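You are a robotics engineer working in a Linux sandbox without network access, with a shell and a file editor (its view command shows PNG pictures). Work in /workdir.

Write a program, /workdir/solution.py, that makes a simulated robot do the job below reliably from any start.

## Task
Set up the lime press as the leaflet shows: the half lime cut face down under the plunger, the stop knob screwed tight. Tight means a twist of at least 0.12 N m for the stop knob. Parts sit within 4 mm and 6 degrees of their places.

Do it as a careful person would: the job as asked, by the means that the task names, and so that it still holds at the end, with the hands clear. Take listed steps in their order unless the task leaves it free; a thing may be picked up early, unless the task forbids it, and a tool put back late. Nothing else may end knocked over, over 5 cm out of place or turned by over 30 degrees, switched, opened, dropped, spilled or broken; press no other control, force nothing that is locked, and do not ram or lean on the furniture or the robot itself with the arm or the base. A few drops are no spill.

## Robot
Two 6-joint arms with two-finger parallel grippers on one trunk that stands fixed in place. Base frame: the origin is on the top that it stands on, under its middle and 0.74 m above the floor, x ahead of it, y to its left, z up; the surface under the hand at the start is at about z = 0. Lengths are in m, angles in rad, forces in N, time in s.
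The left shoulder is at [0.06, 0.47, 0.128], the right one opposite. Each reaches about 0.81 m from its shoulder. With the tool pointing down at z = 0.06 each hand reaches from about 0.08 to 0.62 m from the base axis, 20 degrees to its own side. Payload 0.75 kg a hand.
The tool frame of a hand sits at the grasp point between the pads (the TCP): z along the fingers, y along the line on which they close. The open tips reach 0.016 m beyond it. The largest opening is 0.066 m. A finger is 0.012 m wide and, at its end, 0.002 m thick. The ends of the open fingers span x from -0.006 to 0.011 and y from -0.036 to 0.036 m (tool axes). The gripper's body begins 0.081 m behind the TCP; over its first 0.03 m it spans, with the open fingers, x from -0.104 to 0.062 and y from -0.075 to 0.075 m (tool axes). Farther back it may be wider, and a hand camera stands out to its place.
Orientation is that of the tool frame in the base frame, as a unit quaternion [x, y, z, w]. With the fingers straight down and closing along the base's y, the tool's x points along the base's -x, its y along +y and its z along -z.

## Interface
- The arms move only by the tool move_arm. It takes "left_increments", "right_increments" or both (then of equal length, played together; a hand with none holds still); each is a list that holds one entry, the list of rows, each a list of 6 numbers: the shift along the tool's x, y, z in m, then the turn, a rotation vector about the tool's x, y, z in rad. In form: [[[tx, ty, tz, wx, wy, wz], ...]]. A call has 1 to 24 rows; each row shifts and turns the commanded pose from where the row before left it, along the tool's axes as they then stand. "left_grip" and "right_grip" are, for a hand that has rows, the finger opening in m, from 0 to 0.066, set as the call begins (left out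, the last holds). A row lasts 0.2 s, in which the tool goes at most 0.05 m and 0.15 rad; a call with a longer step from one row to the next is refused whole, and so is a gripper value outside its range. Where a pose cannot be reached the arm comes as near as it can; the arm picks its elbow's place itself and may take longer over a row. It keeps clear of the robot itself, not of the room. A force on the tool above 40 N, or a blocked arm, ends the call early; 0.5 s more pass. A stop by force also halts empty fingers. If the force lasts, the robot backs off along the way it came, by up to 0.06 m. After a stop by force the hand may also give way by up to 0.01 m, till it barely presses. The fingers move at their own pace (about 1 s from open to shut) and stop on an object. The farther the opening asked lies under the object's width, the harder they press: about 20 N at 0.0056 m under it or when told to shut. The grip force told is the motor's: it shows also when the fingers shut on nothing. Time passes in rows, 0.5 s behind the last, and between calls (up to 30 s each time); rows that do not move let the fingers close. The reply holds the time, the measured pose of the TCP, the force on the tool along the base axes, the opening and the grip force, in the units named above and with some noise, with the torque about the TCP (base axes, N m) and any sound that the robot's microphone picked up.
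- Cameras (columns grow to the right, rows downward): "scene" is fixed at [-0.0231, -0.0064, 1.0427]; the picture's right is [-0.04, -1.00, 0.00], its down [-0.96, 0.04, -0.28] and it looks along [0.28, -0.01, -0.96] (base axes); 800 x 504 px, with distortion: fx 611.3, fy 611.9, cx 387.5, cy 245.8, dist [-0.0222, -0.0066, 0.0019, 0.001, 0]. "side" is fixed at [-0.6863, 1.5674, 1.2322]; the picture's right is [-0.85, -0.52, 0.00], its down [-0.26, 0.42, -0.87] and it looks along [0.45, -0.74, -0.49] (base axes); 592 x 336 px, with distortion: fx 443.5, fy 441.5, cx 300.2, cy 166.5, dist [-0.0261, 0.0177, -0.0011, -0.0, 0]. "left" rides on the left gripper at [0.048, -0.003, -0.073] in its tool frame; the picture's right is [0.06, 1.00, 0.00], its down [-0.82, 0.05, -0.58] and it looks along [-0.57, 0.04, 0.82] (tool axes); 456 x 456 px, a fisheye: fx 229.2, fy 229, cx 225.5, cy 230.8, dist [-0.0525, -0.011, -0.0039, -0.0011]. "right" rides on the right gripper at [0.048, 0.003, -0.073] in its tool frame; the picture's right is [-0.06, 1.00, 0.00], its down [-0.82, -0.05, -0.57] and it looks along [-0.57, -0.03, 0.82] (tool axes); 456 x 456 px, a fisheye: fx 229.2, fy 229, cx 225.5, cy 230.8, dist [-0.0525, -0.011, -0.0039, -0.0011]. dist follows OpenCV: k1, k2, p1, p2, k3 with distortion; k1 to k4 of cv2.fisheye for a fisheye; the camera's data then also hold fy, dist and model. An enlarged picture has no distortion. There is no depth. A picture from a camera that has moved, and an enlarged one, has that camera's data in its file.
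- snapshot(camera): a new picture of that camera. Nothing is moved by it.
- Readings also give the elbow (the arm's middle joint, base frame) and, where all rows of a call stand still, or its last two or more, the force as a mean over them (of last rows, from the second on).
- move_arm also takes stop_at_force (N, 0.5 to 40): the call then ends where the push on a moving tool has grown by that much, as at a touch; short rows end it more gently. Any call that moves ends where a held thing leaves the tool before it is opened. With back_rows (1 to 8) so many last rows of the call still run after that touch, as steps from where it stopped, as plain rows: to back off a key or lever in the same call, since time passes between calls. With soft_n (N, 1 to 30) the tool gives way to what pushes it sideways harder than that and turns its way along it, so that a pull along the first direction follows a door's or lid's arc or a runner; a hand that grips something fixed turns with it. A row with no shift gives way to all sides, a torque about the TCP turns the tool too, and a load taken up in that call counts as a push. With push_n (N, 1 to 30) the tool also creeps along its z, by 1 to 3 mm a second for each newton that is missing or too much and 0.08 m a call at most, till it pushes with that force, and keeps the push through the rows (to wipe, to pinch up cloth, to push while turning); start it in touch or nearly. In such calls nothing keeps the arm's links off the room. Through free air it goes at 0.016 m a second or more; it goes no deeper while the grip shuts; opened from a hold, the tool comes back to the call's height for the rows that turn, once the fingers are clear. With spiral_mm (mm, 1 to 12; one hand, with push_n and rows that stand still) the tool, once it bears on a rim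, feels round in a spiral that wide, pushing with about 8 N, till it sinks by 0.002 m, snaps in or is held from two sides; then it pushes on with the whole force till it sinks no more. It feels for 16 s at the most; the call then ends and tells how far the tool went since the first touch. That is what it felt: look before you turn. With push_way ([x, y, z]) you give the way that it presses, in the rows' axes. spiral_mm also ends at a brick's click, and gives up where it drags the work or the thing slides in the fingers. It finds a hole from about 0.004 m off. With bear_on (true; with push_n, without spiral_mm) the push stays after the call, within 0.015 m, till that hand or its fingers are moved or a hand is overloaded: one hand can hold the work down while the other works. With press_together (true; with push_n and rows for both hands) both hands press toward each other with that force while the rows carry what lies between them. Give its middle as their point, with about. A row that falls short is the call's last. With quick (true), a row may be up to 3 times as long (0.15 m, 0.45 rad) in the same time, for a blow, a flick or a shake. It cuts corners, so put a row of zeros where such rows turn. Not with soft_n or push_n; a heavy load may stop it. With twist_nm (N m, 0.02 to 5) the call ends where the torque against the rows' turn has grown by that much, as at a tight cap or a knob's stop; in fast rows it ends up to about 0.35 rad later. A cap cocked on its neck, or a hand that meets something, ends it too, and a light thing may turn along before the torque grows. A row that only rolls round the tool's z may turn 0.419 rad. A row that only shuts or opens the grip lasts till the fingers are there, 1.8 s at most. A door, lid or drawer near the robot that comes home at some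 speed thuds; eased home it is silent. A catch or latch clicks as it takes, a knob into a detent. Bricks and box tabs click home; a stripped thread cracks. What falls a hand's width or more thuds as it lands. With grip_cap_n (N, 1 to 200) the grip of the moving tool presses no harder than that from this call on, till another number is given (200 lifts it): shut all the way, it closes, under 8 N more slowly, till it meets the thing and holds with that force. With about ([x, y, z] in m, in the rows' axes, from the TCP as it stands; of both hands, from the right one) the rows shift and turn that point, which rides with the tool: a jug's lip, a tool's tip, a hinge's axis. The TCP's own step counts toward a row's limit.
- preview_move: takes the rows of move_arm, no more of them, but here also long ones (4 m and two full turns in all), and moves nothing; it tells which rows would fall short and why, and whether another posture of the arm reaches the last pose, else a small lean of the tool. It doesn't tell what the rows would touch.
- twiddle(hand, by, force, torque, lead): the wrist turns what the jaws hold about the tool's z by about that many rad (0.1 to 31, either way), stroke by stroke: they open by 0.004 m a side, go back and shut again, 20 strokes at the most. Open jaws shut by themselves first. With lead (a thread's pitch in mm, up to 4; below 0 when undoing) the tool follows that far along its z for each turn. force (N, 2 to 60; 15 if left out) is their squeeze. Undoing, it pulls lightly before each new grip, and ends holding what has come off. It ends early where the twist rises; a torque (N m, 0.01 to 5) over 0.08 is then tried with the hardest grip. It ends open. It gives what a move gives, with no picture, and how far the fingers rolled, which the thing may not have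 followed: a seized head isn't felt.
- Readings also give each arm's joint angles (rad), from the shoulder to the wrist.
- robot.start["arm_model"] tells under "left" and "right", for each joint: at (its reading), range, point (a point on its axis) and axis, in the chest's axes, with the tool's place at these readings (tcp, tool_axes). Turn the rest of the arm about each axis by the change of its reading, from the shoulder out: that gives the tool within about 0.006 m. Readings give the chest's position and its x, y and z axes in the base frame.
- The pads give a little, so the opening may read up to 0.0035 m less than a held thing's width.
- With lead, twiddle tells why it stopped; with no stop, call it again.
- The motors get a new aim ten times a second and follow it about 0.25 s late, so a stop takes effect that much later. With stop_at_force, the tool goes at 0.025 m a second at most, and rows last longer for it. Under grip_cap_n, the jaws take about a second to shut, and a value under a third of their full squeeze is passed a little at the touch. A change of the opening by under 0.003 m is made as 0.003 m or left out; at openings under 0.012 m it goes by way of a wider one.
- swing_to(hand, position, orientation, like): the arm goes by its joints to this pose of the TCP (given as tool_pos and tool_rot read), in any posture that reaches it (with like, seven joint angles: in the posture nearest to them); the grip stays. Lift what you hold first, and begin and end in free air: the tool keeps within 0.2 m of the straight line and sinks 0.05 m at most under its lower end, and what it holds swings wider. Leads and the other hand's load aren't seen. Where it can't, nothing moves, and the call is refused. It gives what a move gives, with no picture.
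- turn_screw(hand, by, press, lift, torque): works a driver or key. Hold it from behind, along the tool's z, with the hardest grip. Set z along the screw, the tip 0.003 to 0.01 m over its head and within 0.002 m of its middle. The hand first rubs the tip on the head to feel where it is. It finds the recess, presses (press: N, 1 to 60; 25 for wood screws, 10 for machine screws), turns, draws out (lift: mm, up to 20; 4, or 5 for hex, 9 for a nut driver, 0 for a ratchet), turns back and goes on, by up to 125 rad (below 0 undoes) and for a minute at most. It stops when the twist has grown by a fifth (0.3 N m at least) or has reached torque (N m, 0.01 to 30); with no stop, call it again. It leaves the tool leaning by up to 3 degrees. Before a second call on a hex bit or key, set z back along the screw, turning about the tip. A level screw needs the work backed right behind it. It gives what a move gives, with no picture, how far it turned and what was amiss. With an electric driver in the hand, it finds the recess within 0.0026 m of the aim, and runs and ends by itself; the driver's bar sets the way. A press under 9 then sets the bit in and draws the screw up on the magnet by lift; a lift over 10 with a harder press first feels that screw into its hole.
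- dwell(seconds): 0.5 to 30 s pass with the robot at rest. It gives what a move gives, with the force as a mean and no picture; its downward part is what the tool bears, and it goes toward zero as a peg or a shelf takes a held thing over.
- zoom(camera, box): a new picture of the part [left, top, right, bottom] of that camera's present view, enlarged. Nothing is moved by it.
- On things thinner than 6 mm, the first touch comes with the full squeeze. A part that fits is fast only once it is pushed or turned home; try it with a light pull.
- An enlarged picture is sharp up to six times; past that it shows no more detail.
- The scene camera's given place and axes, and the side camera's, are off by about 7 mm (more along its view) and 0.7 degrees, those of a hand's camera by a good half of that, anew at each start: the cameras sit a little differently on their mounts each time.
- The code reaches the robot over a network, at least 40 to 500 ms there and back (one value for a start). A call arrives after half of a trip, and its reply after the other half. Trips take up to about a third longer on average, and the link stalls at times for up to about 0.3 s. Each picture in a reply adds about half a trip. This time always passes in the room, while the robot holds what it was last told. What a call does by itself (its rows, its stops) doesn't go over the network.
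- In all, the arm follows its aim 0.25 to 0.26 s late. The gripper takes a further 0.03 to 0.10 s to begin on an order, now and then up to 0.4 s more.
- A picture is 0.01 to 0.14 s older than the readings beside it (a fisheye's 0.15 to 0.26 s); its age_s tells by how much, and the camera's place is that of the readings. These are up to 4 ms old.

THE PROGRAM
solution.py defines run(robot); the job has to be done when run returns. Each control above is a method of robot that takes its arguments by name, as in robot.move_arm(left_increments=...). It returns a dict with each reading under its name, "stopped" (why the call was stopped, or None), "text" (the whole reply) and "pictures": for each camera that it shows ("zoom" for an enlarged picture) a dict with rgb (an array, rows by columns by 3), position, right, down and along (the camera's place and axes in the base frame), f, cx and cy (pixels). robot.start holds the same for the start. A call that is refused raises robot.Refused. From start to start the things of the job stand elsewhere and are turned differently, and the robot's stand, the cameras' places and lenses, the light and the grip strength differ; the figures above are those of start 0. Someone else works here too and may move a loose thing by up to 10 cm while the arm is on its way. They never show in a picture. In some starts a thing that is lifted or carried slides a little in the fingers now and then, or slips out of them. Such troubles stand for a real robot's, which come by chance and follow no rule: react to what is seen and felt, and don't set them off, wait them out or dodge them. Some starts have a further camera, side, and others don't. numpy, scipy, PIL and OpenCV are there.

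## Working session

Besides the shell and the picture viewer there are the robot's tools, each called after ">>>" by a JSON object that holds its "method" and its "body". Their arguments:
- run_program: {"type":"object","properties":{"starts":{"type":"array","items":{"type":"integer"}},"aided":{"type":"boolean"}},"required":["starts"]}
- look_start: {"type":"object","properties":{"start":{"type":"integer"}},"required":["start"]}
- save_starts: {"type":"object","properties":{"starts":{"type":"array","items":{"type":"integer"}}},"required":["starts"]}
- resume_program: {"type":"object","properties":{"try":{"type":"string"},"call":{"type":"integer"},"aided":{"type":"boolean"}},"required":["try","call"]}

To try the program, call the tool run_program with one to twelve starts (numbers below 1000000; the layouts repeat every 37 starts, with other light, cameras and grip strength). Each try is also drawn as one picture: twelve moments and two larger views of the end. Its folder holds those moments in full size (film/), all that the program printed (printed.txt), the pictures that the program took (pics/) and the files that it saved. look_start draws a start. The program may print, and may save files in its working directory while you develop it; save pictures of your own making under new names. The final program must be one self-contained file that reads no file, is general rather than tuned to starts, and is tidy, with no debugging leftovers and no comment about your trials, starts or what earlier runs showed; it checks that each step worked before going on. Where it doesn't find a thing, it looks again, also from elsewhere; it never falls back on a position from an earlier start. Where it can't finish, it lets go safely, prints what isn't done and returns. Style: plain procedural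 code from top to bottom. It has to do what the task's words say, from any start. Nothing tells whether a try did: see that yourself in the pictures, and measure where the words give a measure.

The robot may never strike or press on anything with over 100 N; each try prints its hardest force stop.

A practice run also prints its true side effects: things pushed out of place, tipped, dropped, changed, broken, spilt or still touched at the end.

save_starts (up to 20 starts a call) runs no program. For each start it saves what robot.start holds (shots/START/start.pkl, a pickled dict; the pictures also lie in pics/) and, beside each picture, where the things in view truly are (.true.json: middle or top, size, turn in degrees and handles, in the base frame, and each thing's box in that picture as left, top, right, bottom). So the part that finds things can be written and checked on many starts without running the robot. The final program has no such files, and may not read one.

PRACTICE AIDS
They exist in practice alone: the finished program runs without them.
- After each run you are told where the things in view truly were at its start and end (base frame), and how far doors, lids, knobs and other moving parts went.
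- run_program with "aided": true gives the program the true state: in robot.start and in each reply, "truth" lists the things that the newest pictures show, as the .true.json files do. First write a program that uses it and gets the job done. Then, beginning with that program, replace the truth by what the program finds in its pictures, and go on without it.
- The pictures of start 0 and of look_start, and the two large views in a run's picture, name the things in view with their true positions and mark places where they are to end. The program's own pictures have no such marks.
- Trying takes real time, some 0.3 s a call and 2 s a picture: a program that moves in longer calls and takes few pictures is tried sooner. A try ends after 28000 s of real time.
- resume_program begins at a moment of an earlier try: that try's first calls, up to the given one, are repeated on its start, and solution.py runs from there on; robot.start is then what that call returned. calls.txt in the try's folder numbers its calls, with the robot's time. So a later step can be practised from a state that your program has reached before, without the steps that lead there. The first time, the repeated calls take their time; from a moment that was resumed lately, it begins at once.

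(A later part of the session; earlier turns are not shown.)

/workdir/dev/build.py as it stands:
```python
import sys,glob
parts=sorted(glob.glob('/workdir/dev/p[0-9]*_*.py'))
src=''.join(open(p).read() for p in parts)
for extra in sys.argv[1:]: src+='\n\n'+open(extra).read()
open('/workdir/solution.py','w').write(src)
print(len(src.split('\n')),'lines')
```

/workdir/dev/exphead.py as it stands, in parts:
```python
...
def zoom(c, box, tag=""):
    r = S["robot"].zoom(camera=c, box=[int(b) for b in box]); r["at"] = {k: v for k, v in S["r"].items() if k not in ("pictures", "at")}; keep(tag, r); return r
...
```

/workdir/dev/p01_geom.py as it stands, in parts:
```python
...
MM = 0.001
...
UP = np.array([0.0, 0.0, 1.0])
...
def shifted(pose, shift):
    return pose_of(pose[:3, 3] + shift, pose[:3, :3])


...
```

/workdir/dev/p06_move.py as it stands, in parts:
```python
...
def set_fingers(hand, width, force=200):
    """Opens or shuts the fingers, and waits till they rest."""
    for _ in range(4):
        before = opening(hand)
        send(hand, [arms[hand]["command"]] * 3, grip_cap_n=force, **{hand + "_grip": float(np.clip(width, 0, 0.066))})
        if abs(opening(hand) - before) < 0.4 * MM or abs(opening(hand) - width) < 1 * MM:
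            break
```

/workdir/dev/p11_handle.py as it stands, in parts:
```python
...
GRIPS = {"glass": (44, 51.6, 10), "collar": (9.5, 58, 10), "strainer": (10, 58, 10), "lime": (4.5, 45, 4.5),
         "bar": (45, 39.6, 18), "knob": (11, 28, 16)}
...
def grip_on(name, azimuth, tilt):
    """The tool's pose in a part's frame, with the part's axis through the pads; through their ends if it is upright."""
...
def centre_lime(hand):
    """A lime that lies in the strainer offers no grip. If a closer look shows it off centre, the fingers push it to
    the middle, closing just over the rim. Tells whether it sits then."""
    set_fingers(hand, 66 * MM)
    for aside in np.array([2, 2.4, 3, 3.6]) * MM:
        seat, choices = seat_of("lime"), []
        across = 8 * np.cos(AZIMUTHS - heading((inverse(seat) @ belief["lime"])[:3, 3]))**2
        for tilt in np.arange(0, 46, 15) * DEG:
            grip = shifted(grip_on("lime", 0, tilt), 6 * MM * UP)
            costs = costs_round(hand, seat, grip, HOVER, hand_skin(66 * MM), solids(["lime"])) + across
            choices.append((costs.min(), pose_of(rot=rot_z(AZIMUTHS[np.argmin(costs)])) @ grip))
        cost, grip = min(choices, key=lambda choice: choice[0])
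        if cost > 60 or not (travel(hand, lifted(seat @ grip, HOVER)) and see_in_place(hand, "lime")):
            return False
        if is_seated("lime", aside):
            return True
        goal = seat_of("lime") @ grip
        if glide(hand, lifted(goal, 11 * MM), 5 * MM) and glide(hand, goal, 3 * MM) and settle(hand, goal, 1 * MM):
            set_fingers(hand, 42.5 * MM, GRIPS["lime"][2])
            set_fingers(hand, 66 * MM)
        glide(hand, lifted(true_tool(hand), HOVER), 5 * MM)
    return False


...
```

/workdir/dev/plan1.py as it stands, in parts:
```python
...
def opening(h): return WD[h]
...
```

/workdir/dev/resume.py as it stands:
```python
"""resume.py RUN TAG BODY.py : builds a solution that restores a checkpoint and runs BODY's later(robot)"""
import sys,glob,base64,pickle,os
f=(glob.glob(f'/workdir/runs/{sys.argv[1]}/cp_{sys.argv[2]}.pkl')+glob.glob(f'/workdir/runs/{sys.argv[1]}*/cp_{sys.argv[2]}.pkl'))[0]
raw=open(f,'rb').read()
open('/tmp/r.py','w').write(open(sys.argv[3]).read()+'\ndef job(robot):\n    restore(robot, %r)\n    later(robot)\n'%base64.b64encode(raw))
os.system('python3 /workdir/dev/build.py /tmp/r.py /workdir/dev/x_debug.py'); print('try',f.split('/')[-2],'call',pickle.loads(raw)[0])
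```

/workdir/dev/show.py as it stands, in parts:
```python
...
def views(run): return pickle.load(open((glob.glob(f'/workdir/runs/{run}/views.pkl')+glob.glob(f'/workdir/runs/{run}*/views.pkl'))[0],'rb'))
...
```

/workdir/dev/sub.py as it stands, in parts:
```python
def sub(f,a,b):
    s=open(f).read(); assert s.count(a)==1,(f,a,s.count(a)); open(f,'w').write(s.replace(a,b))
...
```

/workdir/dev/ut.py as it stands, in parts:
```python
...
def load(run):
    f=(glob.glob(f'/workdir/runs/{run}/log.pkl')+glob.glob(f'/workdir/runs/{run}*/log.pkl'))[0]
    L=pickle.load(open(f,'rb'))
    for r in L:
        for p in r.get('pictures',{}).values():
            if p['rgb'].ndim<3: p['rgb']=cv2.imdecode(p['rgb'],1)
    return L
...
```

```bash
cd /workdir; for s in 518 517 502 519; do echo == $s; grep -E "TRUE|MINE|is_seated|centre_lime" runs/064_start$s/debug.txt | cut -c1-200; done
```

```text
== 518
  52.0 c27 is_seated glass False miss [ -47.5 -456.8  -17.5] tilt 0.1 
 111.4 c51 is_seated glass True miss [ 0.3 -0.7 -0.1] tilt 0.3 
 111.4 TRUE glass {'glass': (1.0, 0.0)}
 111.4 MINE glass {'glass': (0.3, -0.7)}
 111.4 c52 is_seated collar False miss [ -90.4 -260.4  -68.9] tilt 4.3 
 189.0 c82 is_seated collar True miss [0.  0.5 0.3] tilt 0.0 
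 189.0 TRUE collar {'glass': (1.0, 0.0), 'collar': (1.0, 1.0)}
 189.0 MINE collar {'glass': (0.3, -0.7), 'collar': (0.2, 0.2)}
 189.0 c83 is_seated strainer False miss [ 146.8 -156.9  -75.1] tilt 0.0 
 249.3 c108 is_seated strainer True miss [0.5 0.4 0.5] tilt 0.4 
 249.3 TRUE strainer {'glass': (1.0, 0.0), 'collar': (1.0, 1.0), 'strainer': (1.0, 1.0)}
 249.3 MINE strainer {'glass': (0.5, -0.8), 'collar': (0.2, 0.1), 'strainer': (0.6, 0.4)}
 249.3 c109 is_seated lime False miss [  19.9 -190.2  -89. ] tilt 0.0 
 314.1 c144 is_seated lime False miss [2.9 0.3 0.5] tilt 0.4 
 328.0 c149 is_seated lime False miss [2.6 0.  1.1] tilt 1.1 
 341.1 c157 is_seated lime False miss [3.7 1.4 1.4] tilt 1.8 
 362.4 c168 is_seated lime False miss [3.8 1.8 1.2] tilt 1.7 
 374.8 c175 is_seated lime True miss [0.4 1.1 1.3] tilt 0.9 
 374.8 c175 centre_lime right True  (5s)
 374.8 TRUE lime {'glass': (2.0, 1.0), 'collar': (2.0, 2.0), 'strainer': (2.0, 3.0), 'lime': (1.0, 3.0)}
 374.8 MINE lime {'glass': (0.7, -0.5), 'collar': (0.4, 0.3), 'strainer': (0.4, 0.5), 'lime': (0.6, 1.3)}
 374.8 c176 is_seated bar False miss [ 211.9 -298.5 -121. ] tilt 4.3 
 428.8 c203 is_seated bar True miss [ 0.5 -0.5 -0.9] tilt 0.7 
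 428.8 TRUE bar {'glass': (2.0, 1.0), 'collar': (2.0, 2.0), 'strainer': (2.0, 3.0), 'lime': (1.0, 3.0), 'bar': (1.0, 0.0)}
 428.8 MINE bar {'glass': (1.1, -0.1), 'collar': (0.9, 0.8), 'strainer': (1.1, 1.0), 'lime': (0.6, 1.5), 'bar': (0.5, -0.5)}
 428.8 c204 is_seated knob False miss [ 119.5 -276.3 -168.3] tilt 0.0 
 485.6 c239 is_seated knob True miss [-0.  -0.2 -0.7] tilt 0.2 
 485.6 TRUE knob {'glass': (1.0, 1.0), 'collar': (2.0, 2.0), 'strainer': (2.0, 3.0), 'lime': (1.0, 2.0), 'bar': (1.0, 0.0)}
 485.6 MINE knob {'glass': (0.7, -0.4), 'collar': (0.5, 0.4), 'strainer': (0.7, 0.6), 'lime': (0.2, 0.9), 'bar': (0.5, -0.7)}
== 517
  49.6 c28 is_seated glass False miss [  25.3 -368.8   -7.5] tilt 0.1 
 113.9 c55 is_seated glass True miss [ 0.2  0.4 -0.6] tilt 0.1 
 113.9 TRUE glass {'glass': (0.0, 1.0)}
 113.9 MINE glass {'glass': (0.2, 0.4)}
 113.9 c56 is_seated collar False miss [ -57.8 -261.   -69.9] tilt 0.1 
 191.4 c83 is_seated collar True miss [0.5 0.  0.4] tilt 0.3 
 191.4 TRUE collar {'glass': (0.0, 1.0), 'collar': (0.0, 1.0)}
 191.4 MINE collar {'glass': (0.1, 0.8), 'collar': (0.5, 0.4)}
 191.4 c84 is_seated strainer False miss [ -45.7 -448.1  -84.9] tilt 0.1 
 242.9 c106 is_seated strainer True miss [-0.6  1.1  0.7] tilt 0.2 
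 242.9 TRUE strainer {'glass': (0.0, 1.0), 'collar': (0.0, 2.0), 'strainer': (-1.0, 3.0)}
 242.9 MINE strainer {'glass': (0.0, 1.0), 'collar': (0.6, 0.4), 'strainer': (-0.3, 1.3)}
 242.9 c107 is_seated lime False miss [  -3.3 -154.2  -88.9] tilt 0.0 
 283.6 c132 is_seated lime True miss [-0.4  1.   1.3] tilt 0.2 
 283.6 TRUE lime {'glass': (0.0, 1.0), 'collar': (0.0, 2.0), 'strainer': (-1.0, 3.0), 'lime': (-1.0, 2.0)}
 283.6 MINE lime {'glass': (-0.0, 1.3), 'collar': (0.4, 0.9), 'strainer': (-0.7, 1.3), 'lime': (-0.8, 1.6)}
 283.6 c133 is_seated bar False miss [ 218.8 -285.2 -119.6] tilt 4.7 
 337.0 c158 is_seated bar True miss [-0.   0.  -1.1] tilt 0.5 
 337.0 TRUE bar {'glass': (0.0, 1.0), 'collar': (0.0, 2.0), 'strainer': (-1.0, 3.0), 'lime': (-1.0, 2.0), 'bar': (-1.0, 0.0)}
 337.0 MINE bar {'glass': (-0.1, 1.3), 'collar': (0.4, 0.8), 'strainer': (-0.6, 1.1), 'lime': (-0.5, 1.3), 'bar': (-0.0, 0.0)}
 337.0 c159 is_seated knob False miss [  45.9 -335.1 -168.3] tilt 0.0 
 403.3 c193 is_seated knob True miss [ 2.1 -1.5 -0.5] tilt 0.2 
 403.3 TRUE knob {'glass': (1.0, 1.0), 'collar': (0.0, 2.0), 'strainer': (0.0, 3.0), 'lime': (0.0, 2.0), 'bar': (-1.0, 0.0)}
 403.3 MINE knob {'glass': (-2.5, 3.0), 'collar': (-2.0, 2.5), 'strainer': (-2.9, 2.7), 'lime': (-2.8, 2.9), 'bar': (-1.8, 1.8)}
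== 502
  59.7 c27 is_seated glass False miss [  61.7 -440.8  -17.5] tilt 0.1 
 138.8 c51 is_seated glass True miss [ 0.4 -0.6 -0.5] tilt 0.1 
 138.8 TRUE glass {'glass': (0.0, -1.0)}
 138.8 MINE glass {'glass': (0.4, -0.6)}
 138.8 c52 is_seated collar False miss [182.1 -57.  -70. ] tilt 0.1 
 219.7 c78 is_seated collar True miss [-0.7 -0.2  0. ] tilt 0.0 
 219.7 TRUE collar {'glass': (0.0, 0.0), 'collar': (-1.0, 0.0)}
 219.7 MINE collar {'glass': (0.4, -0.6), 'collar': (-0.6, -0.5)}
 219.7 c79 is_seated strainer False miss [ 260.5 -259.5  -84.7] tilt 0.0 
 279.7 c102 is_seated strainer True miss [-0.2  0.7  0.2] tilt 0.3 
 279.7 TRUE strainer {'glass': (0.0, 0.0), 'collar': (-1.0, 0.0), 'strainer': (0.0, 1.0)}
 279.7 MINE strainer {'glass': (0.1, -0.5), 'collar': (-0.4, -0.5), 'strainer': (-0.4, 0.4)}
 279.7 c103 is_seated lime False miss [ -37.1 -277.   -97.4] tilt 2.5 
 346.6 c132 is_seated lime True miss [-0.9  1.2  1.4] tilt 1.3 
 346.6 TRUE lime {'glass': (0.0, 0.0), 'collar': (-1.0, 0.0), 'strainer': (-1.0, 1.0), 'lime': (-1.0, 2.0)}
 346.6 MINE lime {'glass': (0.1, -0.6), 'collar': (-0.4, -0.6), 'strainer': (-0.4, 0.3), 'lime': (-1.1, 1.4)}
 346.6 c133 is_seated bar False miss [ 171.  -248.7 -115.6] tilt 0.0 
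 410.5 c159 is_seated bar True miss [-0.2 -0.4 -0.9] tilt 0.4 
 410.5 TRUE bar {'glass': (0.0, 0.0), 'collar': (-1.0, 0.0), 'strainer': (-1.0, 1.0), 'lime': (-1.0, 2.0), 'bar': (0.0, 0.0)}
 410.5 MINE bar {'glass': (0.0, -0.5), 'collar': (-0.5, -0.5), 'strainer': (-0.5, 0.4), 'lime': (-1.2, 1.5), 'bar': (-0.2, -0.4)}
 410.5 c160 is_seated knob False miss [  73.1 -320.8 -168.3] tilt 0.0 
 474.6 c191 is_seated knob True miss [-0.2  0.4 -1.6] tilt 0.0 
 474.6 TRUE knob {'glass': (0.0, 0.0), 'collar': (-1.0, 0.0), 'strainer': (-1.0, 1.0), 'lime': (-1.0, 2.0), 'bar': (0.0, 0.0)}
 474.6 MINE knob {'glass': (0.1, -0.3), 'collar': (-0.4, -0.4), 'strainer': (-0.5, 0.5), 'lime': (-1.1, 1.5), 'bar': (-0.0, 0.0)}
== 519
  47.2 c27 is_seated glass False miss [ -54.9 -486.5  -17.5] tilt 0.1 
 103.2 c50 is_seated glass True miss [ 0.9 -0.1  0. ] tilt 0.6 
 103.2 TRUE glass {'glass': (0.0, 0.0)}
 103.2 MINE glass {'glass': (0.9, -0.1)}
 103.2 c51 is_seated collar False miss [  89.9 -418.5  -63.7] tilt 20.5 
 159.8 c75 is_seated collar True miss [-0.6  0.4 -0.2] tilt 0.1 
 159.8 TRUE collar {'glass': (0.0, 0.0), 'collar': (-1.0, 0.0)}
 159.8 MINE collar {'glass': (1.0, -0.1), 'collar': (-0.4, 0.4)}
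 159.8 c76 is_seated strainer False miss [ -82.1 -334.3  -74.8] tilt 0.0 
 219.3 c99 is_seated strainer True miss [-0.  -0.5  0.3] tilt 0.5 
 219.3 TRUE strainer {'glass': (0.0, 0.0), 'collar': (-1.0, 0.0), 'strainer': (0.0, 0.0)}
 219.3 MINE strainer {'glass': (1.0, 0.1), 'collar': (-0.6, 0.4), 'strainer': (-0.3, -0.3)}
 219.3 c100 is_seated lime False miss [  -0.3 -213.2  -88.7] tilt 0.0 
 284.5 c135 is_seated lime True miss [1.3 0.8 0.6] tilt 0.4 
 284.5 TRUE lime {'glass': (0.0, 0.0), 'collar': (-1.0, 0.0), 'strainer': (0.0, 0.0), 'lime': (1.0, 1.0)}
 284.5 MINE lime {'glass': (1.0, -0.1), 'collar': (-0.7, 0.2), 'strainer': (-0.5, -0.2), 'lime': (1.1, 0.7)}
 284.5 c136 is_seated bar False miss [ 121.6 -199.8 -115.2] tilt 0.0 
 335.1 c162 is_seated bar True miss [-0.5  0.5 -0. ] tilt 0.3 
 335.1 TRUE bar {'glass': (0.0, 0.0), 'collar': (-1.0, 0.0), 'strainer': (0.0, 0.0), 'lime': (1.0, 1.0), 'bar': (-1.0, 0.0)}
 335.1 MINE bar {'glass': (1.0, -0.2), 'collar': (-0.8, 0.2), 'strainer': (-0.5, -0.3), 'lime': (1.1, 0.7), 'bar': (-0.5, 0.5)}
 335.1 c163 is_seated knob False miss [  34.  -385.6 -168.3] tilt 0.0 
 395.3 c198 is_seated knob True miss [-0.2  0.  -0.8] tilt 0.2 
 395.3 TRUE knob {'glass': (0.0, 0.0), 'collar': (-1.0, 0.0), 'strainer': (0.0, 0.0), 'lime': (1.0, 1.0), 'bar': (-1.0, 0.0)}
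 395.3 MINE knob {'glass': (1.2, -0.3), 'collar': (-0.5, 0.0), 'strainer': (-0.3, -0.4), 'lime': (1.3, 0.6), 'bar': (-0.3, 0.6)}
```

```bash
cd /workdir; awk '$1>=283 && $1<=376' runs/064_start518/debug.txt | cut -c1-210
```

```text
 288.1 c126 travel right True miss [ 1.8 -1.4  3.1] [ 0.2 -0.2 -0.4] at [294.5  67.4 134.9] F [6.5, 18.1, 1.2] 
 288.1 #73 c127 fit right lime share 0.81 n 61 step [ 0.  -0.2 -0.3] [ 0. -0.  0.] | vs truth [ 3.2 -2.3  1.1] tilt 0.2/1.0
 288.1 c127 look_at_held right True tip in part [ 1.6 -2.7  3.8] tilt 15.1 roll 0.2 
 288.1 #74 c127 fit right base share 0.85 n 309 step [0.6 0.  0.6] [ 0.2  0.1 -0. ] | vs truth [ 4.4 -1.   0.1] tilt 0.2/0.0
 288.1 #75 c127 fit right collar share 0.86 n 67 step [0.5 0.1 0.3] [-0.   0.1 -0. ] | vs truth [ 3.5 -1.5 -0.2] tilt 0.3/0.0
 288.1 #76 c127 fit right strainer share 0.85 n 130 step [-0.1 -0.2  0.1] [-0.1 -0.1 -0. ] | vs truth [ 3.4 -1.4 -0. ] tilt 0.4/0.0
 288.1 #77 c128 fit right lime share 0.52 n 109 step [-0.3 -0.   0.9] [ 0.  -0.1  0. ] | vs truth [ 2.3 -2.1  1.3] tilt 0.3/1.0
 288.1 #78 c128 fit right lime share 0.53 n 109 step [-0.3 -0.1  0.9] [ 0.  -0.1  0. ] | vs truth [ 2.3 -2.1  1.3] tilt 0.3/1.0
 288.1 #79 c128 fit right lime share 0.53 n 109 step [-0.3 -0.1  0.9] [ 0.  -0.1  0. ] | vs truth [ 2.3 -2.1  1.3] tilt 0.3/1.0
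 288.1 c128 look_at_held right True tip in part [ 1.7 -2.9  2.9] tilt 15.0 roll 0.2 
 288.1 #80 c128 fit right strainer share 0.83 n 290 step [-0.2  0.3 -0.2] [-0.2  0.4 -0. ] | vs truth [ 3.3 -1.  -0.2] tilt 0.9/0.0
 294.3 c130 settle right True miss [ 0.2 -0.6 -2.8] [-0.   0.  -0.1] at [296.4  66.8 131.2] F [6.2, 15.4, 2.5] 
 294.3 #81 c131 fit right lime share 0.84 n 59 step [ 0.2  0.  -0.8] [ 0. -0.  0.] | vs truth [ 3.  -1.9  0.5] tilt 0.1/0.0
 294.3 c131 look_at_held right True tip in part [ 1.7 -2.7  3.7] tilt 15.0 roll 0.2 
 294.3 #82 c131 fit right base share 0.85 n 306 step [ 0.  -0.3  0.1] [ 0.1 -0.  -0. ] | vs truth [ 3.7 -1.1 -0.4] tilt 0.1/0.0
 294.3 #83 c131 fit right collar share 0.88 n 68 step [ 0.  -0.1  0.2] [-0.   0.1 -0. ] | vs truth [ 3.2 -1.6 -0.2] tilt 0.3/0.0
 294.3 #84 c131 fit right strainer share 0.84 n 134 step [-0.1 -0.2  0.3] [ 0. -0. -0.] | vs truth [ 3.2 -1.5  0.1] tilt 0.8/0.0
 294.3 #85 c132 fit right lime share 0.54 n 110 step [-0.2 -0.2  0.9] [-0.  -0.1  0. ] | vs truth [ 2.7 -1.8  1.2] tilt 0.1/0.0
 294.3 #86 c132 fit right lime share 0.54 n 110 step [-0.3 -0.2  0.9] [-0.  -0.1  0. ] | vs truth [ 2.7 -1.8  1.2] tilt 0.1/0.0
 294.3 #87 c132 fit right lime share 0.54 n 110 step [-0.3 -0.2  0.9] [-0.  -0.1  0. ] | vs truth [ 2.7 -1.8  1.2] tilt 0.1/0.0
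 294.3 c132 look_at_held right True tip in part [ 1.9 -2.9  2.8] tilt 14.9 roll 0.3 
 294.3 #88 c132 fit right strainer share 0.84 n 285 step [ 0.   0.2 -0.1] [-0.1  0.1 -0. ] | vs truth [ 3.3 -1.2 -0.2] tilt 0.9/0.0
 300.4 c134 settle right True miss [-0.2 -2.1 -4.8] [-0.5  0.3 -0.2] at [296.8  68.4 133.3] F [5.2, 14.6, 2.8] 
 300.4 #89 c135 fit right lime share 0.82 n 61 step [ 0.3  0.2 -0.9] [ 0. -0. -0.] | vs truth [ 2.5 -1.2  0.6] tilt 0.6/0.0
 300.4 c135 look_at_held right True tip in part [ 1.6 -2.7  3.7] tilt 14.9 roll 0.3 
 300.4 #90 c135 fit right base share 0.83 n 297 step [-0.1  0.  -0.1] [ 0.1 -0.  -0. ] | vs truth [ 3.6 -0.9 -0.6] tilt 0.1/0.0
 300.4 #91 c135 fit right collar share 0.90 n 67 step [-0.1  0.   0.1] [-0.  0. -0.] | vs truth [ 3.1 -1.5 -0.2] tilt 0.3/0.0
 300.4 #92 c135 fit right strainer share 0.83 n 140 step [-0.1 -0.1 -0. ] [0. 0. 0.] | vs truth [ 3.1 -1.4 -0.1] tilt 0.9/0.0
 300.4 #93 c136 fit right lime share 0.52 n 111 step [-0.3 -0.1  0.9] [ 0.  -0.1 -0. ] | vs truth [ 2.2 -1.3  1.5] tilt 0.7/0.0
 300.4 #94 c136 fit right lime share 0.52 n 112 step [-0.3 -0.1  0.9] [ 0.  -0.1 -0. ] | vs truth [ 2.2 -1.4  1.5] tilt 0.6/0.0
 300.4 #95 c136 fit right lime share 0.52 n 112 step [-0.3 -0.1  0.9] [ 0.  -0.1 -0. ] | vs truth [ 2.2 -1.4  1.5] tilt 0.6/0.0
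 300.4 c136 look_at_held right True tip in part [ 1.8 -2.9  2.8] tilt 14.8 roll 0.3 
 300.4 #96 c136 fit right strainer share 0.82 n 285 step [ 0.   0.3 -0.1] [ 0. -0.  0.] | vs truth [ 3.2 -1.1 -0.2] tilt 0.9/0.0
 307.0 c138 settle right True miss [-1.2 -1.7 -2.7] [-0.4  0.4  0.1] at [297.8  67.9 131.2] F [7.1, 17.9, 1.9] 
 307.0 #97 c139 fit right lime share 0.85 n 61 step [ 0.2  0.1 -0.8] [ 0. -0.  0.] | vs truth [ 3.4 -1.7  0.5] tilt 0.6/0.0
 307.0 c139 look_at_held right True tip in part [ 1.6 -2.7  3.6] tilt 14.8 roll 0.3 
 307.0 #98 c139 fit right base share 0.84 n 296 step [0.3 0.3 0.1] [ 0.1 -0.1 -0. ] | vs truth [ 3.9 -0.7 -0.4] tilt 0.1/0.0
 307.0 #99 c139 fit right collar share 0.89 n 68 step [0.1 0.1 0.1] [-0.   0.1 -0. ] | vs truth [ 3.2 -1.4 -0.1] tilt 0.4/0.0
 307.0 #100 c139 fit right strainer share 0.84 n 140 step [-0.  -0.1  0.1] [0. 0. 0.] | vs truth [ 3.2 -1.4 -0.1] tilt 0.9/0.0
 307.0 #101 c140 fit right lime share 0.53 n 109 step [-0.2  0.   0.7] [ 0.  -0.1 -0. ] | vs truth [ 3.  -1.8  1.1] tilt 0.6/0.0
 307.0 #102 c140 fit right lime share 0.54 n 109 step [-0.2  0.   0.7] [ 0.  -0.1 -0. ] | vs truth [ 3.  -1.9  1.1] tilt 0.6/0.0
 307.0 #103 c140 fit right lime share 0.54 n 109 step [-0.2  0.   0.7] [ 0.  -0.1 -0. ] | vs truth [ 3.  -1.9  1.1] tilt 0.6/0.0
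 307.0 c140 look_at_held right True tip in part [ 1.6 -2.9  2.9] tilt 14.7 roll 0.4 
 307.0 #104 c140 fit right strainer share 0.82 n 281 step [ 0.1  0.2 -0.1] [-0.  0. -0.] | vs truth [ 3.3 -1.1 -0.2] tilt 0.9/0.0
 307.0 c140 bring right lime   (7s)
 310.1 c141 glide right True miss [-1.8  0.1 -1.1] [-0.3  0.3  0.3] at [298.4  66.  125.6] F [2.5, 7.3, -1.3] 
 310.1 c141 lower right True miss [-1.8  0.1 -9.1] at [298.4  66.  125.6] 
 311.7 c142 set_fingers right  54.0 -> 54.3 F 0.0 
 314.1 c143 glide right True miss [-2.1 -0.1 -2.2] [-0.2  0.   0.3] at [300.5  65.4 163.3] F [-5.5, -14.3, -5.5] 
 314.1 c143 let_go right   
 314.1 #105 c144 fit right base share 0.81 n 290 step [ 0.3 -0.4 -0.3] [ 0.1  0.  -0. ] | vs truth [ 4.  -1.3 -0.8] tilt 0.1/0.0
 314.1 #106 c144 fit right lime share 0.90 n 60 step [2.9 0.3 0.5] [-0.2  0.4  0. ] | vs truth [ 4.1 -1.5 -0.9] tilt 0.4/0.0
 314.1 c144 see_in_place right lime True  
 314.1 c144 is_seated lime False miss [2.9 0.3 0.5] tilt 0.4 
 316.3 c145 set_fingers right  66.0 -> 66.0 F 0.0 
 317.2 c146 anchor right   
 328.0 c148 travel right True miss [-1.5  1.7  4.2] [ 0.4 -0.2  0. ] at [298.8  57.3 154.5] F [-0.5, 0.0, 2.9] 
 328.0 #107 c149 fit right base share 0.82 n 375 step [-0.8  1.1  0.1] [ 0.1 -0.1  0.4] | vs truth [ 2.9 -0.3 -0.4] tilt 0.2/0.0
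 328.0 #108 c149 fit right lime share 0.81 n 61 step [ 2.6 -0.1  1.2] [ 0.7 -1.   0. ] | vs truth [ 3.  -1.8 -0.2] tilt 1.2/0.0
 328.0 c149 see_in_place right lime True  
 328.0 c149 is_seated lime False miss [2.6 0.  1.1] tilt 1.1 
 330.2 c150 glide right True miss [-0.3  0.5  3.5] [ 0.4 -0.   0.2] at [297.1  58.8 131.2] F [0.7, 0.7, 4.3] 
 331.6 c151 glide right True miss [-0.6  0.2  0.3] [ 0.4  0.1 -0.2] at [297.4  59.2 123.4] F [0.8, 0.2, 4.0] 
 331.6 c151 settle right True miss [-0.6  0.2  0.3] [ 0.4  0.1 -0.2] at [297.4  59.2 123.4] F [0.8, 0.2, 4.0] 
 335.2 c153 set_fingers right  42.5 -> 56.5 F 6.1 
 336.9 c154 set_fingers right  66.0 -> 66.0 F 0.1 
 339.3 c155 glide right True miss [-0.4 -0.4  0.6] [-0.3 -0.2  0.2] at [298.4  58.8 154. ] F [3.2, 4.4, -3.8] 
 341.1 c156 travel right True miss [ 1.  -0.6  1.1] [ 0.1 -0.1 -0.1] at [295.8  60.  157.6] F [2.0, 3.9, -4.8] 
 341.1 #109 c157 fit right base share 0.80 n 359 step [0.2 0.7 0.3] [ 0.1 -0.1  0.1] | vs truth [ 3.4 -0.3 -0.2] tilt 0.2/0.0
 341.1 #110 c157 fit right lime share 0.83 n 69 step [3.7 1.3 1.6] [ 0.  -1.8  0. ] | vs truth [ 2.9 -2.   0.1] tilt 1.8/0.0
 341.1 c157 see_in_place right lime True  
 341.1 c157 is_seated lime False miss [3.7 1.4 1.4] tilt 1.8 
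 343.4 c158 glide right True miss [-0.9  0.9 -0.4] [-0.3  0.2  0.2] at [297.7  58.7 135.1] F [0.8, 0.9, 4.2] 
 345.1 c159 glide right True miss [ 1.2 -0.5 -0.1] [-0.   0.  -0.4] at [295.6  60.1 123.8] F [1.2, 0.5, 3.4] 
 352.4 c162 settle right True miss [-1.1  0.7  1.8] [-0.  -0.2  0. ] at [297.8  58.9 121.9] F [0.3, -0.2, 3.0] 
 356.0 c164 set_fingers right  42.5 -> 56.5 F 5.7 
 357.6 c165 set_fingers right  66.0 -> 66.0 F 0.1 
 360.1 c166 glide right True miss [-0.9  0.8  1.7] [ 0.1 -0.   0. ] at [298.5  56.5 151.7] F [0.3, 1.9, -5.7] 
 362.4 c167 travel right True miss [-1.2  0.8 -0.6] [ 0.1 -0.   0.3] at [298.8  58.8 159.2] F [-5.8, -7.6, -1.0] 
 362.4 #111 c168 fit right base share 0.79 n 360 step [-0.2  0.2  0. ] [ 0.1 -0.   0. ] | vs truth [ 3.1 -0.6 -0.5] tilt 0.1/0.0
 362.4 #112 c168 fit right lime share 0.82 n 68 step [3.8 1.7 1.4] [-0.1 -1.7  0. ] | vs truth [ 2.9 -1.6 -0.1] tilt 1.7/0.0
 362.4 c168 see_in_place right lime True  
 362.4 c168 is_seated lime False miss [3.8 1.8 1.2] tilt 1.7 
 364.8 c169 glide right True miss [ 0.5  0.5 -0.2] [-0.2  0.1  0.1] at [296.9  59.1 134.9] F [0.2, 0.1, 4.0] 
 366.4 c170 glide right True miss [0.1 0.  0.3] [-0.3  0.1 -0.3] at [297.3  59.6 123.3] F [0.5, 0.2, 2.6] 
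 366.4 c170 settle right True miss [0.1 0.  0.3] [-0.3  0.1 -0.3] at [297.3  59.6 123.3] F [0.5, 0.2, 2.6] 
 369.1 c171 set_fingers right  42.5 -> 42.5 F 1.1 
 370.9 c172 set_fingers right  66.0 -> 65.6 F 0.0 
 373.1 c173 glide right True miss [-1.2  0.8  0.9] [ 0.4 -0.2  0.3] at [298.9  59.  155.2] F [0.1, 1.5, -4.8] 
 374.8 c174 travel right True miss [ 1.3 -0.8  0.3] [ 0.2  0.2 -0.1] at [296.1  60.4 158.4] F [1.7, 2.8, -3.0] 
 374.8 #113 c175 fit right base share 0.81 n 360 step [ 0.1  0.  -0. ] [ 0.1 -0.  -0. ] | vs truth [ 3.2 -0.7 -0.5] tilt 0.1/0.0
 374.8 #114 c175 fit right lime share 0.84 n 69 step [0.4 1.  1.5] [ 0.3  0.8 -0. ] | vs truth [ 3.  -2.6  0. ] tilt 0.9/0.0
 374.8 c175 see_in_place right lime True  
 374.8 c175 is_seated lime True miss [0.4 1.1 1.3] tilt 0.9 
 374.8 c175 centre_lime right True  (5s)
 374.8 c175 set_in_place lime True  (17s)
 374.8 TRUE lime {'glass': (2.0, 1.0), 'collar': (2.0, 2.0), 'strainer': (2.0, 3.0), 'lime': (1.0, 3.0)}
 374.8 MINE lime {'glass': (0.7, -0.5), 'collar': (0.4, 0.3), 'strainer': (0.4, 0.5), 'lime': (0.6, 1.3)}
 374.8 CHECKPOINT bar 176
 374.8 c176 is_seated bar False miss [ 211.9 -298.5 -121. ] tilt 4.3 
```

```bash
cd /workdir; cat > solution.py <<'EOF'
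def run(robot):
    r = robot.snapshot(camera="right")
    print({k: v for k, v in r.items() if k.startswith("right")})
    robot.zoom(camera="right", box=[100, 130, 360, 390])
    p = robot.snapshot(camera="side")["pictures"]["side"]
    import numpy as np
    d = np.array([0.294, 0.067, 0.11]) - p["position"]
    u, v = p["cx"] + p["f"] * (d @ p["right"]) / (d @ p["along"]), p["cy"] + p["f"] * (d @ p["down"]) / (d @ p["along"])
    robot.zoom(camera="side", box=[u - 30, v - 25, u + 30, v + 25])
EOF
python3 - <<'EOF'
import pickle, numpy as np
np.set_printoptions(precision=3, suppress=True)
V=pickle.load(open('/workdir/runs/064_start518/views.pkl','rb'))
for k in (106,108,110,112,114):
    v=V[k]; T=v['tool']['right']; print(k, T[:3,3], 'y',T[:3,1],'z',T[:3,2]); print(np.linalg.inv(T)@v['pose'])
EOF
```

```text
106 [0.3   0.066 0.164] y [-0.428  0.904  0.01 ] z [ 0.231  0.121 -0.965]
[[-0.062 -0.817 -0.573  0.049]
 [ 0.998 -0.05  -0.037  0.006]
 [ 0.002 -0.574  0.819 -0.074]
 [ 0.     0.     0.     1.   ]]
108 [0.299 0.057 0.154] y [-1.    -0.018  0.004] z [-0.016  0.7   -0.714]
[[-0.062 -0.817 -0.573  0.049]
 [ 0.998 -0.05  -0.037  0.006]
 [ 0.002 -0.574  0.819 -0.074]
 [ 0.     0.     0.     1.   ]]
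110 [0.296 0.06  0.157] y [-1.    -0.027  0.002] z [-0.02   0.704 -0.71 ]
[[-0.062 -0.817 -0.573  0.049]
 [ 0.998 -0.05  -0.037  0.006]
 [ 0.002 -0.574  0.819 -0.074]
 [ 0.     0.     0.     1.   ]]
112 [0.299 0.059 0.159] y [-0.992 -0.125  0.001] z [-0.088  0.699 -0.709]
[[-0.062 -0.817 -0.573  0.049]
 [ 0.998 -0.05  -0.037  0.006]
 [ 0.002 -0.574  0.819 -0.074]
 [ 0.     0.     0.     1.   ]]
114 [0.296 0.06  0.158] y [-0.991 -0.132 -0.002] z [-0.091  0.698 -0.71 ]
[[-0.062 -0.817 -0.573  0.049]
 [ 0.998 -0.05  -0.037  0.006]
 [ 0.002 -0.574  0.819 -0.074]
 [ 0.     0.     0.     1.   ]]
```

>>> {"method": "resume_program", "body": {"try": "064_start518", "call": 153}}

```text
start 518: the program ran to its end; ended at 336 s after 4 calls; force stops 0; side effects: press sieve is still touched; picture: runs/065_start518/film.png
truly, at the start (base frame, m): lime press base middle [0.293, 0.067, 0.092], turned -179.0 degrees; juice glass middle [0.244, -0.386, 0.03], turned 170.0 degrees; drip collar middle [0.202, -0.191, 0.012], turned 78.0 degrees; pip strainer middle [0.439, -0.089, 0.019], turned 27.0 degrees; half lime middle [0.313, -0.122, 0.023], turned 68.0 degrees; plunger bar middle [0.505, -0.23, 0.037], turned -37.0 degrees; stop knob middle [0.346, -0.21, 0.024], turned 38.0 degrees; press board middle [0.333, -0.208, 0.005], turned -91.0 degrees; lime press leaflet middle [0.607, 0.155, 0.133], turned -90.0 degrees
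truly, at the end (base frame, m): lime press base middle [0.293, 0.067, 0.092], turned -179.0 degrees; juice glass middle [0.294, 0.068, 0.048], turned -15.0 degrees; drip collar middle [0.295, 0.069, 0.082], turned 169.0 degrees; pip strainer middle [0.295, 0.07, 0.095], turned 80.0 degrees; half lime middle [0.297, 0.07, 0.113], turned 158.0 degrees; plunger bar middle [0.505, -0.23, 0.037], turned -37.0 degrees; stop knob middle [0.347, -0.21, 0.024], turned 38.0 degrees; press board middle [0.334, -0.208, 0.005], turned -91.0 degrees; lime press leaflet middle [0.607, 0.155, 0.133], turned -90.0 degrees
{}
```

```bash
cd /workdir; ls runs/065_start518/pics | tail -12; python3 - <<'EOF'
import cv2,glob,numpy as np
fs=sorted(glob.glob('/workdir/runs/065_start518/pics/*zoom.png'))[-2:]
ims=[cv2.imread(f) for f in fs]; print([i.shape for i in ims])
ims=[cv2.resize(i,None,fx=600/i.shape[0],fy=600/i.shape[0]) for i in ims]
cv2.imwrite('/tmp/a.png',np.hstack(ims))
EOF
```

```text
189_right.json
189_right.png
190_zoom.json
190_zoom.png
191_side.json
191_side.png
192_zoom.json
192_zoom.png
[(456, 456, 3), (335, 592, 3)]
```

View /tmp/a.png

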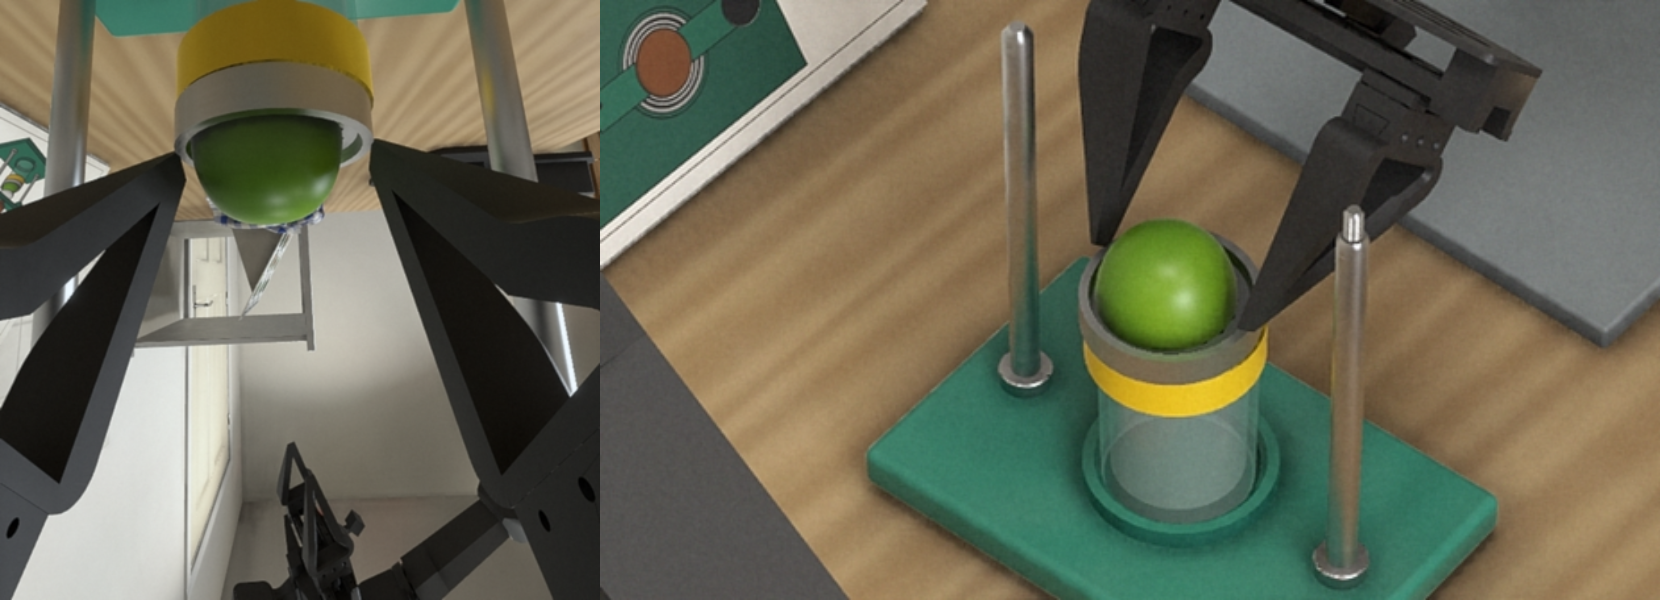

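```bash
cd /workdir/dev; cat y2.py; echo ------; cat y3.py; echo ------; grep -ln "def centre_lime" p*.py; cat sub.py; grep -n "def set_fingers" -A22 p*.py | cut -d- -f3- | cut -c1-130
```

```text
def later(robot):
    for h in arms:
        arms[h].update(command=joints(h), adrift=True)
        anchor(h)
    belief.pop("lime")
    belief["base"] = shifted(belief["base"], np.zeros(3))
    for _ in range(3):
        take_stock()
        say("TRUTH", {n: (np.array(t["centre"]) / MM, t["tilt"]) for n, t in DBG["truth"].items() if n in ("lime", "strainer", "base")})
        if "lime" in belief and (is_seated("lime") or set_in_place("lime")):
            break
    say("TRUTH", {n: (np.array(t["centre"]) / MM, t["tilt"]) for n, t in DBG["truth"].items() if n in ("lime", "strainer", "base")})
------
def later(robot):
    global lower
    _lower = lower
    def lower(hand, goal, gap_left):
        if OFF:
            goal = shifted(goal, np.array(OFF.pop()) * MM); settle(hand, shifted(goal, 10 * MM * UP), 1.2 * MM)
        return _lower(hand, goal, gap_left)
    T = lambda: say("TRUTH", {n: (np.array(t["centre"]) / MM, t["tilt"]) for n, t in DBG["truth"].items() if n in ("lime", "strainer", "base")})
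    global centre_lime
    _centre = centre_lime
    def centre_lime(hand):
        T(); return _centre(hand)
    for _ in range(4):
        if "lime" in belief and set_in_place("lime"):
            break
        T()
        take_stock()
    take("right"); T()
------
p11_handle.py
def sub(f,a,b):
    s=open(f).read(); assert s.count(a)==1,(f,a,s.count(a)); open(f,'w').write(s.replace(a,b))
def between(f,a,b,new):
    s=open(f).read(); i=s.index(a); j=s.index(b,i) if b else len(s); open(f,'w').write(s[:i]+new+s[j:])
p06_move.py:96:def set_fingers(hand, width, force=200):
    """Opens or shuts the fingers, and waits till they rest."""
    for _ in range(4):
        before = opening(hand)
        send(hand, [arms[hand]["command"]] * 3, grip_cap_n=force, **{hand + "_grip": float(np.clip(width, 0, 0.066))})
        if abs(opening(hand) - before) < 0.4 * MM or abs(opening(hand) - width) < 1 * MM:
            break
```

```bash
cd /workdir/dev; python3 - <<'EOF'
from sub import *
f='p11_handle.py'
sub(f,'''    set_fingers(hand, 66 * MM)
    for aside in np.array([2, 2.4, 3, 3.6]) * MM:
''','''    set_fingers(hand, 66 * MM)
    rise = 5.5 * MM
    for aside in np.array([2, 2.4, 3, 3.6]) * MM:
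''')
sub(f,'''grip = shifted(grip_on("lime", 0, tilt), 6 * MM * UP)''','''grip = shifted(grip_on("lime", 0, tilt), (rise + 5 * MM * np.sin(tilt)) * UP)''')
sub(f,'''            set_fingers(hand, 42.5 * MM, GRIPS["lime"][2])
''','''            set_fingers(hand, 39 * MM, GRIPS["lime"][2])
            if opening(hand) > 50 * MM:
                rise += 2 * MM
''')
EOF
(echo "OFF=[]"; cat y3.py) > /tmp/y5.py; python3 resume.py 064_start518 lime /tmp/y5.py
```

```text
1933 lines
try 064_start518 call 109
```

```bash
cd /workdir/dev; (echo "OFF=[(2.0,0,0)]"; cat y3.py) > /tmp/y5.py; python3 resume.py 064_start518 lime /tmp/y5.py
```

```text
1933 lines
try 064_start518 call 109
```

>>> {"method": "resume_program", "body": {"try": "064_start518", "call": 109, "aided": true}}

```text
start 518: the program ran to its end; ended at 337 s after 45 calls; force stops 0; side effects: none; picture: runs/066_start518/film.png
truly, at the start (base frame, m): lime press base middle [0.293, 0.067, 0.092], turned -179.0 degrees; juice glass middle [0.244, -0.386, 0.03], turned 170.0 degrees; drip collar middle [0.202, -0.191, 0.012], turned 78.0 degrees; pip strainer middle [0.439, -0.089, 0.019], turned 27.0 degrees; half lime middle [0.313, -0.122, 0.023], turned 68.0 degrees; plunger bar middle [0.505, -0.23, 0.037], turned -37.0 degrees; stop knob middle [0.346, -0.21, 0.024], turned 38.0 degrees; press board middle [0.333, -0.208, 0.005], turned -91.0 degrees; lime press leaflet middle [0.607, 0.155, 0.133], turned -90.0 degrees
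truly, at the end (base frame, m): lime press base middle [0.293, 0.067, 0.092], turned -179.0 degrees; juice glass middle [0.294, 0.067, 0.048], turned -16.0 degrees; drip collar middle [0.294, 0.068, 0.082], turned 167.0 degrees; pip strainer middle [0.295, 0.068, 0.095], turned 76.0 degrees; half lime middle [0.295, 0.068, 0.113], turned 155.0 degrees; plunger bar middle [0.506, -0.23, 0.037], turned -37.0 degrees; stop knob middle [0.347, -0.21, 0.024], turned 38.0 degrees; press board middle [0.334, -0.208, 0.005], turned -91.0 degrees; lime press leaflet middle [0.607, 0.155, 0.133], turned -90.0 degrees
```

```bash
cd /workdir/dev; grep -E "TRUTH|is_seated|set_fingers|lower|centre_lime|set_in_place" $(ls -d ../runs/* | tail -1)/debug.txt | cut -c1-220; (echo "OFF=[(0,3.0,0)]"; cat y3.py) > /tmp/y5.py; python3 resume.py 064_start519 lime /tmp/y5.py; python3 resume.py 064_start517 lime /tmp/y5.py; python3 resume.py 064_start502 lime /tmp/y5.py
```

```text
 249.9 c0 is_seated lime False miss [  19.9 -190.2  -89. ] tilt 0.0 
 251.4 c1 set_fingers right  65.0 -> 66.0 F 0.0 
 273.9 c12 set_fingers right  0.0 -> 42.5 F 4.7 
 303.6 c28 lower right True miss [ -0.3   0.3 -12.4] at [298.8  65.8 128.7] 
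 305.4 c29 set_fingers right  54.0 -> 54.6 F 0.0 
 308.0 c31 is_seated lime False miss [2.9 0.3 0.7] tilt 0.5 
 308.0 TRUTH {'base': (array([293.,  67.,  92.]), 0), 'strainer': (array([295.,  68.,  95.]), 0), 'lime': (array([296.,  68., 113.]), 0)}
 310.1 c32 set_fingers right  66.0 -> 66.0 F 0.1 
 322.1 c36 is_seated lime False miss [ 2.7 -0.1  1.1] tilt 0.9 
 329.9 c40 set_fingers right  39.0 -> 40.7 F 4.7 
 331.7 c41 set_fingers right  66.0 -> 65.8 F 0.1 
 335.9 c44 is_seated lime True miss [ 1.3 -0.4  1.2] tilt 0.5 
 335.9 c44 centre_lime right True  
 335.9 c44 set_in_place lime True  (12s)
 335.9 TRUTH {'base': (array([293.,  67.,  92.]), 0), 'strainer': (array([295.,  68.,  95.]), 0), 'lime': (array([295.,  68., 113.]), 0)}
1933 lines
try 064_start519 call 100
1933 lines
try 064_start517 call 107
1933 lines
try 064_start502 call 103
```

```bash
cd /workdir/dev; grep -hE " lower " ../runs/064_start*/debug.txt | cut -c1-120
```

```text
 134.2 c48 lower right True miss [ 0.4  0.6 -0.7] at [203.2 -28.6  76.9] 
 215.0 c75 lower right True miss [ 0.3  0.2 -0.9] at [203.1 -29.4  92.7] 
 274.9 c99 lower right True miss [-0.2 -0.7 -0.8] at [196.3 -26.  110.2] 
 341.9 c129 lower right True miss [ 0.5  0.1 -7.5] at [201.3 -28.1 124.6] 
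 405.8 c156 lower right True miss [ 0.1  0.6 -0.3] at [195.5 -31.  183.4] 
 109.5 c52 lower right True miss [ 0.1 -0.9 -0.9] at [271.8  81.5  75.7] 
 187.0 c80 lower right True miss [-0.4  0.1 -0.9] at [271.7  80.8  93.4] 
 238.5 c103 lower right True miss [-0.2 -0.6 -1. ] at [274.   77.4 118.5] 
 279.8 c129 lower right True miss [ 0.3 -0.4 -7.5] at [272.8  75.9 124.4] 
 333.1 c155 lower right True miss [-0.9  0.4 -2.2] at [264.   81.1 188.4] 
 107.6 c48 lower right True miss [-0.2 -0.4 -0.3] at [297.2  61.5  74.7] 
 185.2 c79 lower right True miss [ 0.3 -0.3 -1. ] at [296.4  61.5  92.2] 
 245.4 c105 lower right True miss [-1.  -0.1 -3.9] at [295.5  66.2 111.6] 
 310.1 c141 lower right True miss [-1.8  0.1 -9.1] at [298.4  66.  125.6] 
 424.9 c200 lower right True miss [-0.8 -0.1 -1.6] at [296.5  61.2 188.6] 
  99.0 c47 lower right True miss [-0.9  0.2  0.3] at [291.7  59.1  75.7] 
 155.8 c72 lower right True miss [ 1.3 -0.6 -0.9] at [290.   59.7  95.5] 
 215.3 c96 lower right True miss [ 0.   0.7 -1.7] at [295.8  56.7 110.8] 
 280.5 c132 lower right True miss [-1.  -0.3 -8.5] at [297.2  57.7 124.2] 
 331.3 c159 lower right True miss [ 0.7  0.1 -2.4] at [296.2  54.2 184.6] 
```

>>> {"method": "resume_program", "body": {"try": "064_start502", "call": 103, "aided": true}}

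```text
start 502: the program ran to its end; ended at 359 s after 33 calls; force stops 0; side effects: none; picture: runs/067_start502/film.png
truly, at the start (base frame, m): lime press base middle [0.196, -0.031, 0.092], turned 66.0 degrees; juice glass middle [0.253, -0.469, 0.03], turned -12.0 degrees; drip collar middle [0.377, -0.09, 0.011], turned 120.0 degrees; pip strainer middle [0.452, -0.292, 0.009], turned 54.0 degrees; half lime middle [0.153, -0.305, 0.017], turned -56.0 degrees; plunger bar middle [0.363, -0.28, 0.042], turned -89.0 degrees; stop knob middle [0.291, -0.291, 0.024], turned 49.0 degrees; press board middle [0.285, -0.3, 0.005], turned -90.0 degrees
truly, at the end (base frame, m): lime press base middle [0.196, -0.031, 0.092], turned 66.0 degrees; juice glass middle [0.196, -0.031, 0.048], turned -109.0 degrees; drip collar middle [0.195, -0.031, 0.082], turned -108.0 degrees; pip strainer middle [0.195, -0.03, 0.095], turned 93.0 degrees; half lime middle [0.194, -0.03, 0.113], turned -85.0 degrees; plunger bar middle [0.363, -0.28, 0.042], turned -89.0 degrees; stop knob middle [0.291, -0.291, 0.024], turned 49.0 degrees; press board middle [0.285, -0.3, 0.005], turned -90.0 degrees; lime press leaflet middle [0.551, 0.039, 0.133], turned -87.0 degrees
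```

```bash
cd /workdir/dev; grep -E "TRUTH|is_seated|set_fingers|lower|centre_lime|set_in_place" $(ls -d ../runs/* | tail -1)/debug.txt | cut -c1-220; (echo "OFF=[(2.5,2.5,0)]"; cat y3.py) > /tmp/y5.py; python3 resume.py 064_start519 lime /tmp/y5.py
```

```text
 281.1 c0 is_seated lime False miss [ -37.1 -277.   -97.4] tilt 2.5 
 283.2 c1 set_fingers right  65.0 -> 66.0 F 0.1 
 315.8 c13 set_fingers right  0.0 -> 42.6 F 4.0 
 352.4 c29 lower right True miss [ 1.1  0.9 -7.2] at [200.7 -26.5 124.2] 
 354.4 c30 set_fingers right  54.0 -> 53.7 F 0.1 
 356.9 c32 is_seated lime True miss [-0.9  0.3  1.6] tilt 1.9 
 356.9 c32 set_in_place lime True  (10s)
 356.9 TRUTH {'base': (array([196., -31.,  92.]), 0), 'strainer': (array([195., -30.,  95.]), 0), 'lime': (array([194., -30., 113.]), 0)}
1933 lines
try 064_start519 call 100
```

>>> {"method": "resume_program", "body": {"try": "064_start519", "call": 100, "aided": true}}

```text
start 519: the program ran to its end; ended at 304 s after 45 calls; force stops 0; side effects: none; picture: runs/068_start519/film.png
truly, at the start (base frame, m): lime press base middle [0.3, 0.058, 0.092], turned 89.0 degrees; juice glass middle [0.242, -0.425, 0.03], turned -120.0 degrees; drip collar middle [0.388, -0.363, 0.017], turned -159.0 degrees; pip strainer middle [0.217, -0.274, 0.019], turned -7.0 degrees; half lime middle [0.299, -0.155, 0.023], turned -85.0 degrees; plunger bar middle [0.42, -0.141, 0.042], turned 67.0 degrees; stop knob middle [0.334, -0.261, 0.024], turned 85.0 degrees; press board middle [0.326, -0.215, 0.005], turned -95.0 degrees; lime press leaflet middle [0.602, 0.094, 0.133], turned -92.0 degrees
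truly, at the end (base frame, m): lime press base middle [0.3, 0.058, 0.092], turned 89.0 degrees; juice glass middle [0.301, 0.059, 0.048], turned -17.0 degrees; drip collar middle [0.3, 0.059, 0.082], turned -63.0 degrees; pip strainer middle [0.301, 0.058, 0.095], turned 131.0 degrees; half lime middle [0.298, 0.058, 0.113], turned -29.0 degrees; plunger bar middle [0.42, -0.142, 0.042], turned 67.0 degrees; stop knob middle [0.334, -0.261, 0.024], turned 85.0 degrees; lime press leaflet middle [0.602, 0.094, 0.133], turned -92.0 degrees; press board middle [0.326, -0.215, 0.005], turned -95.0 degrees
```

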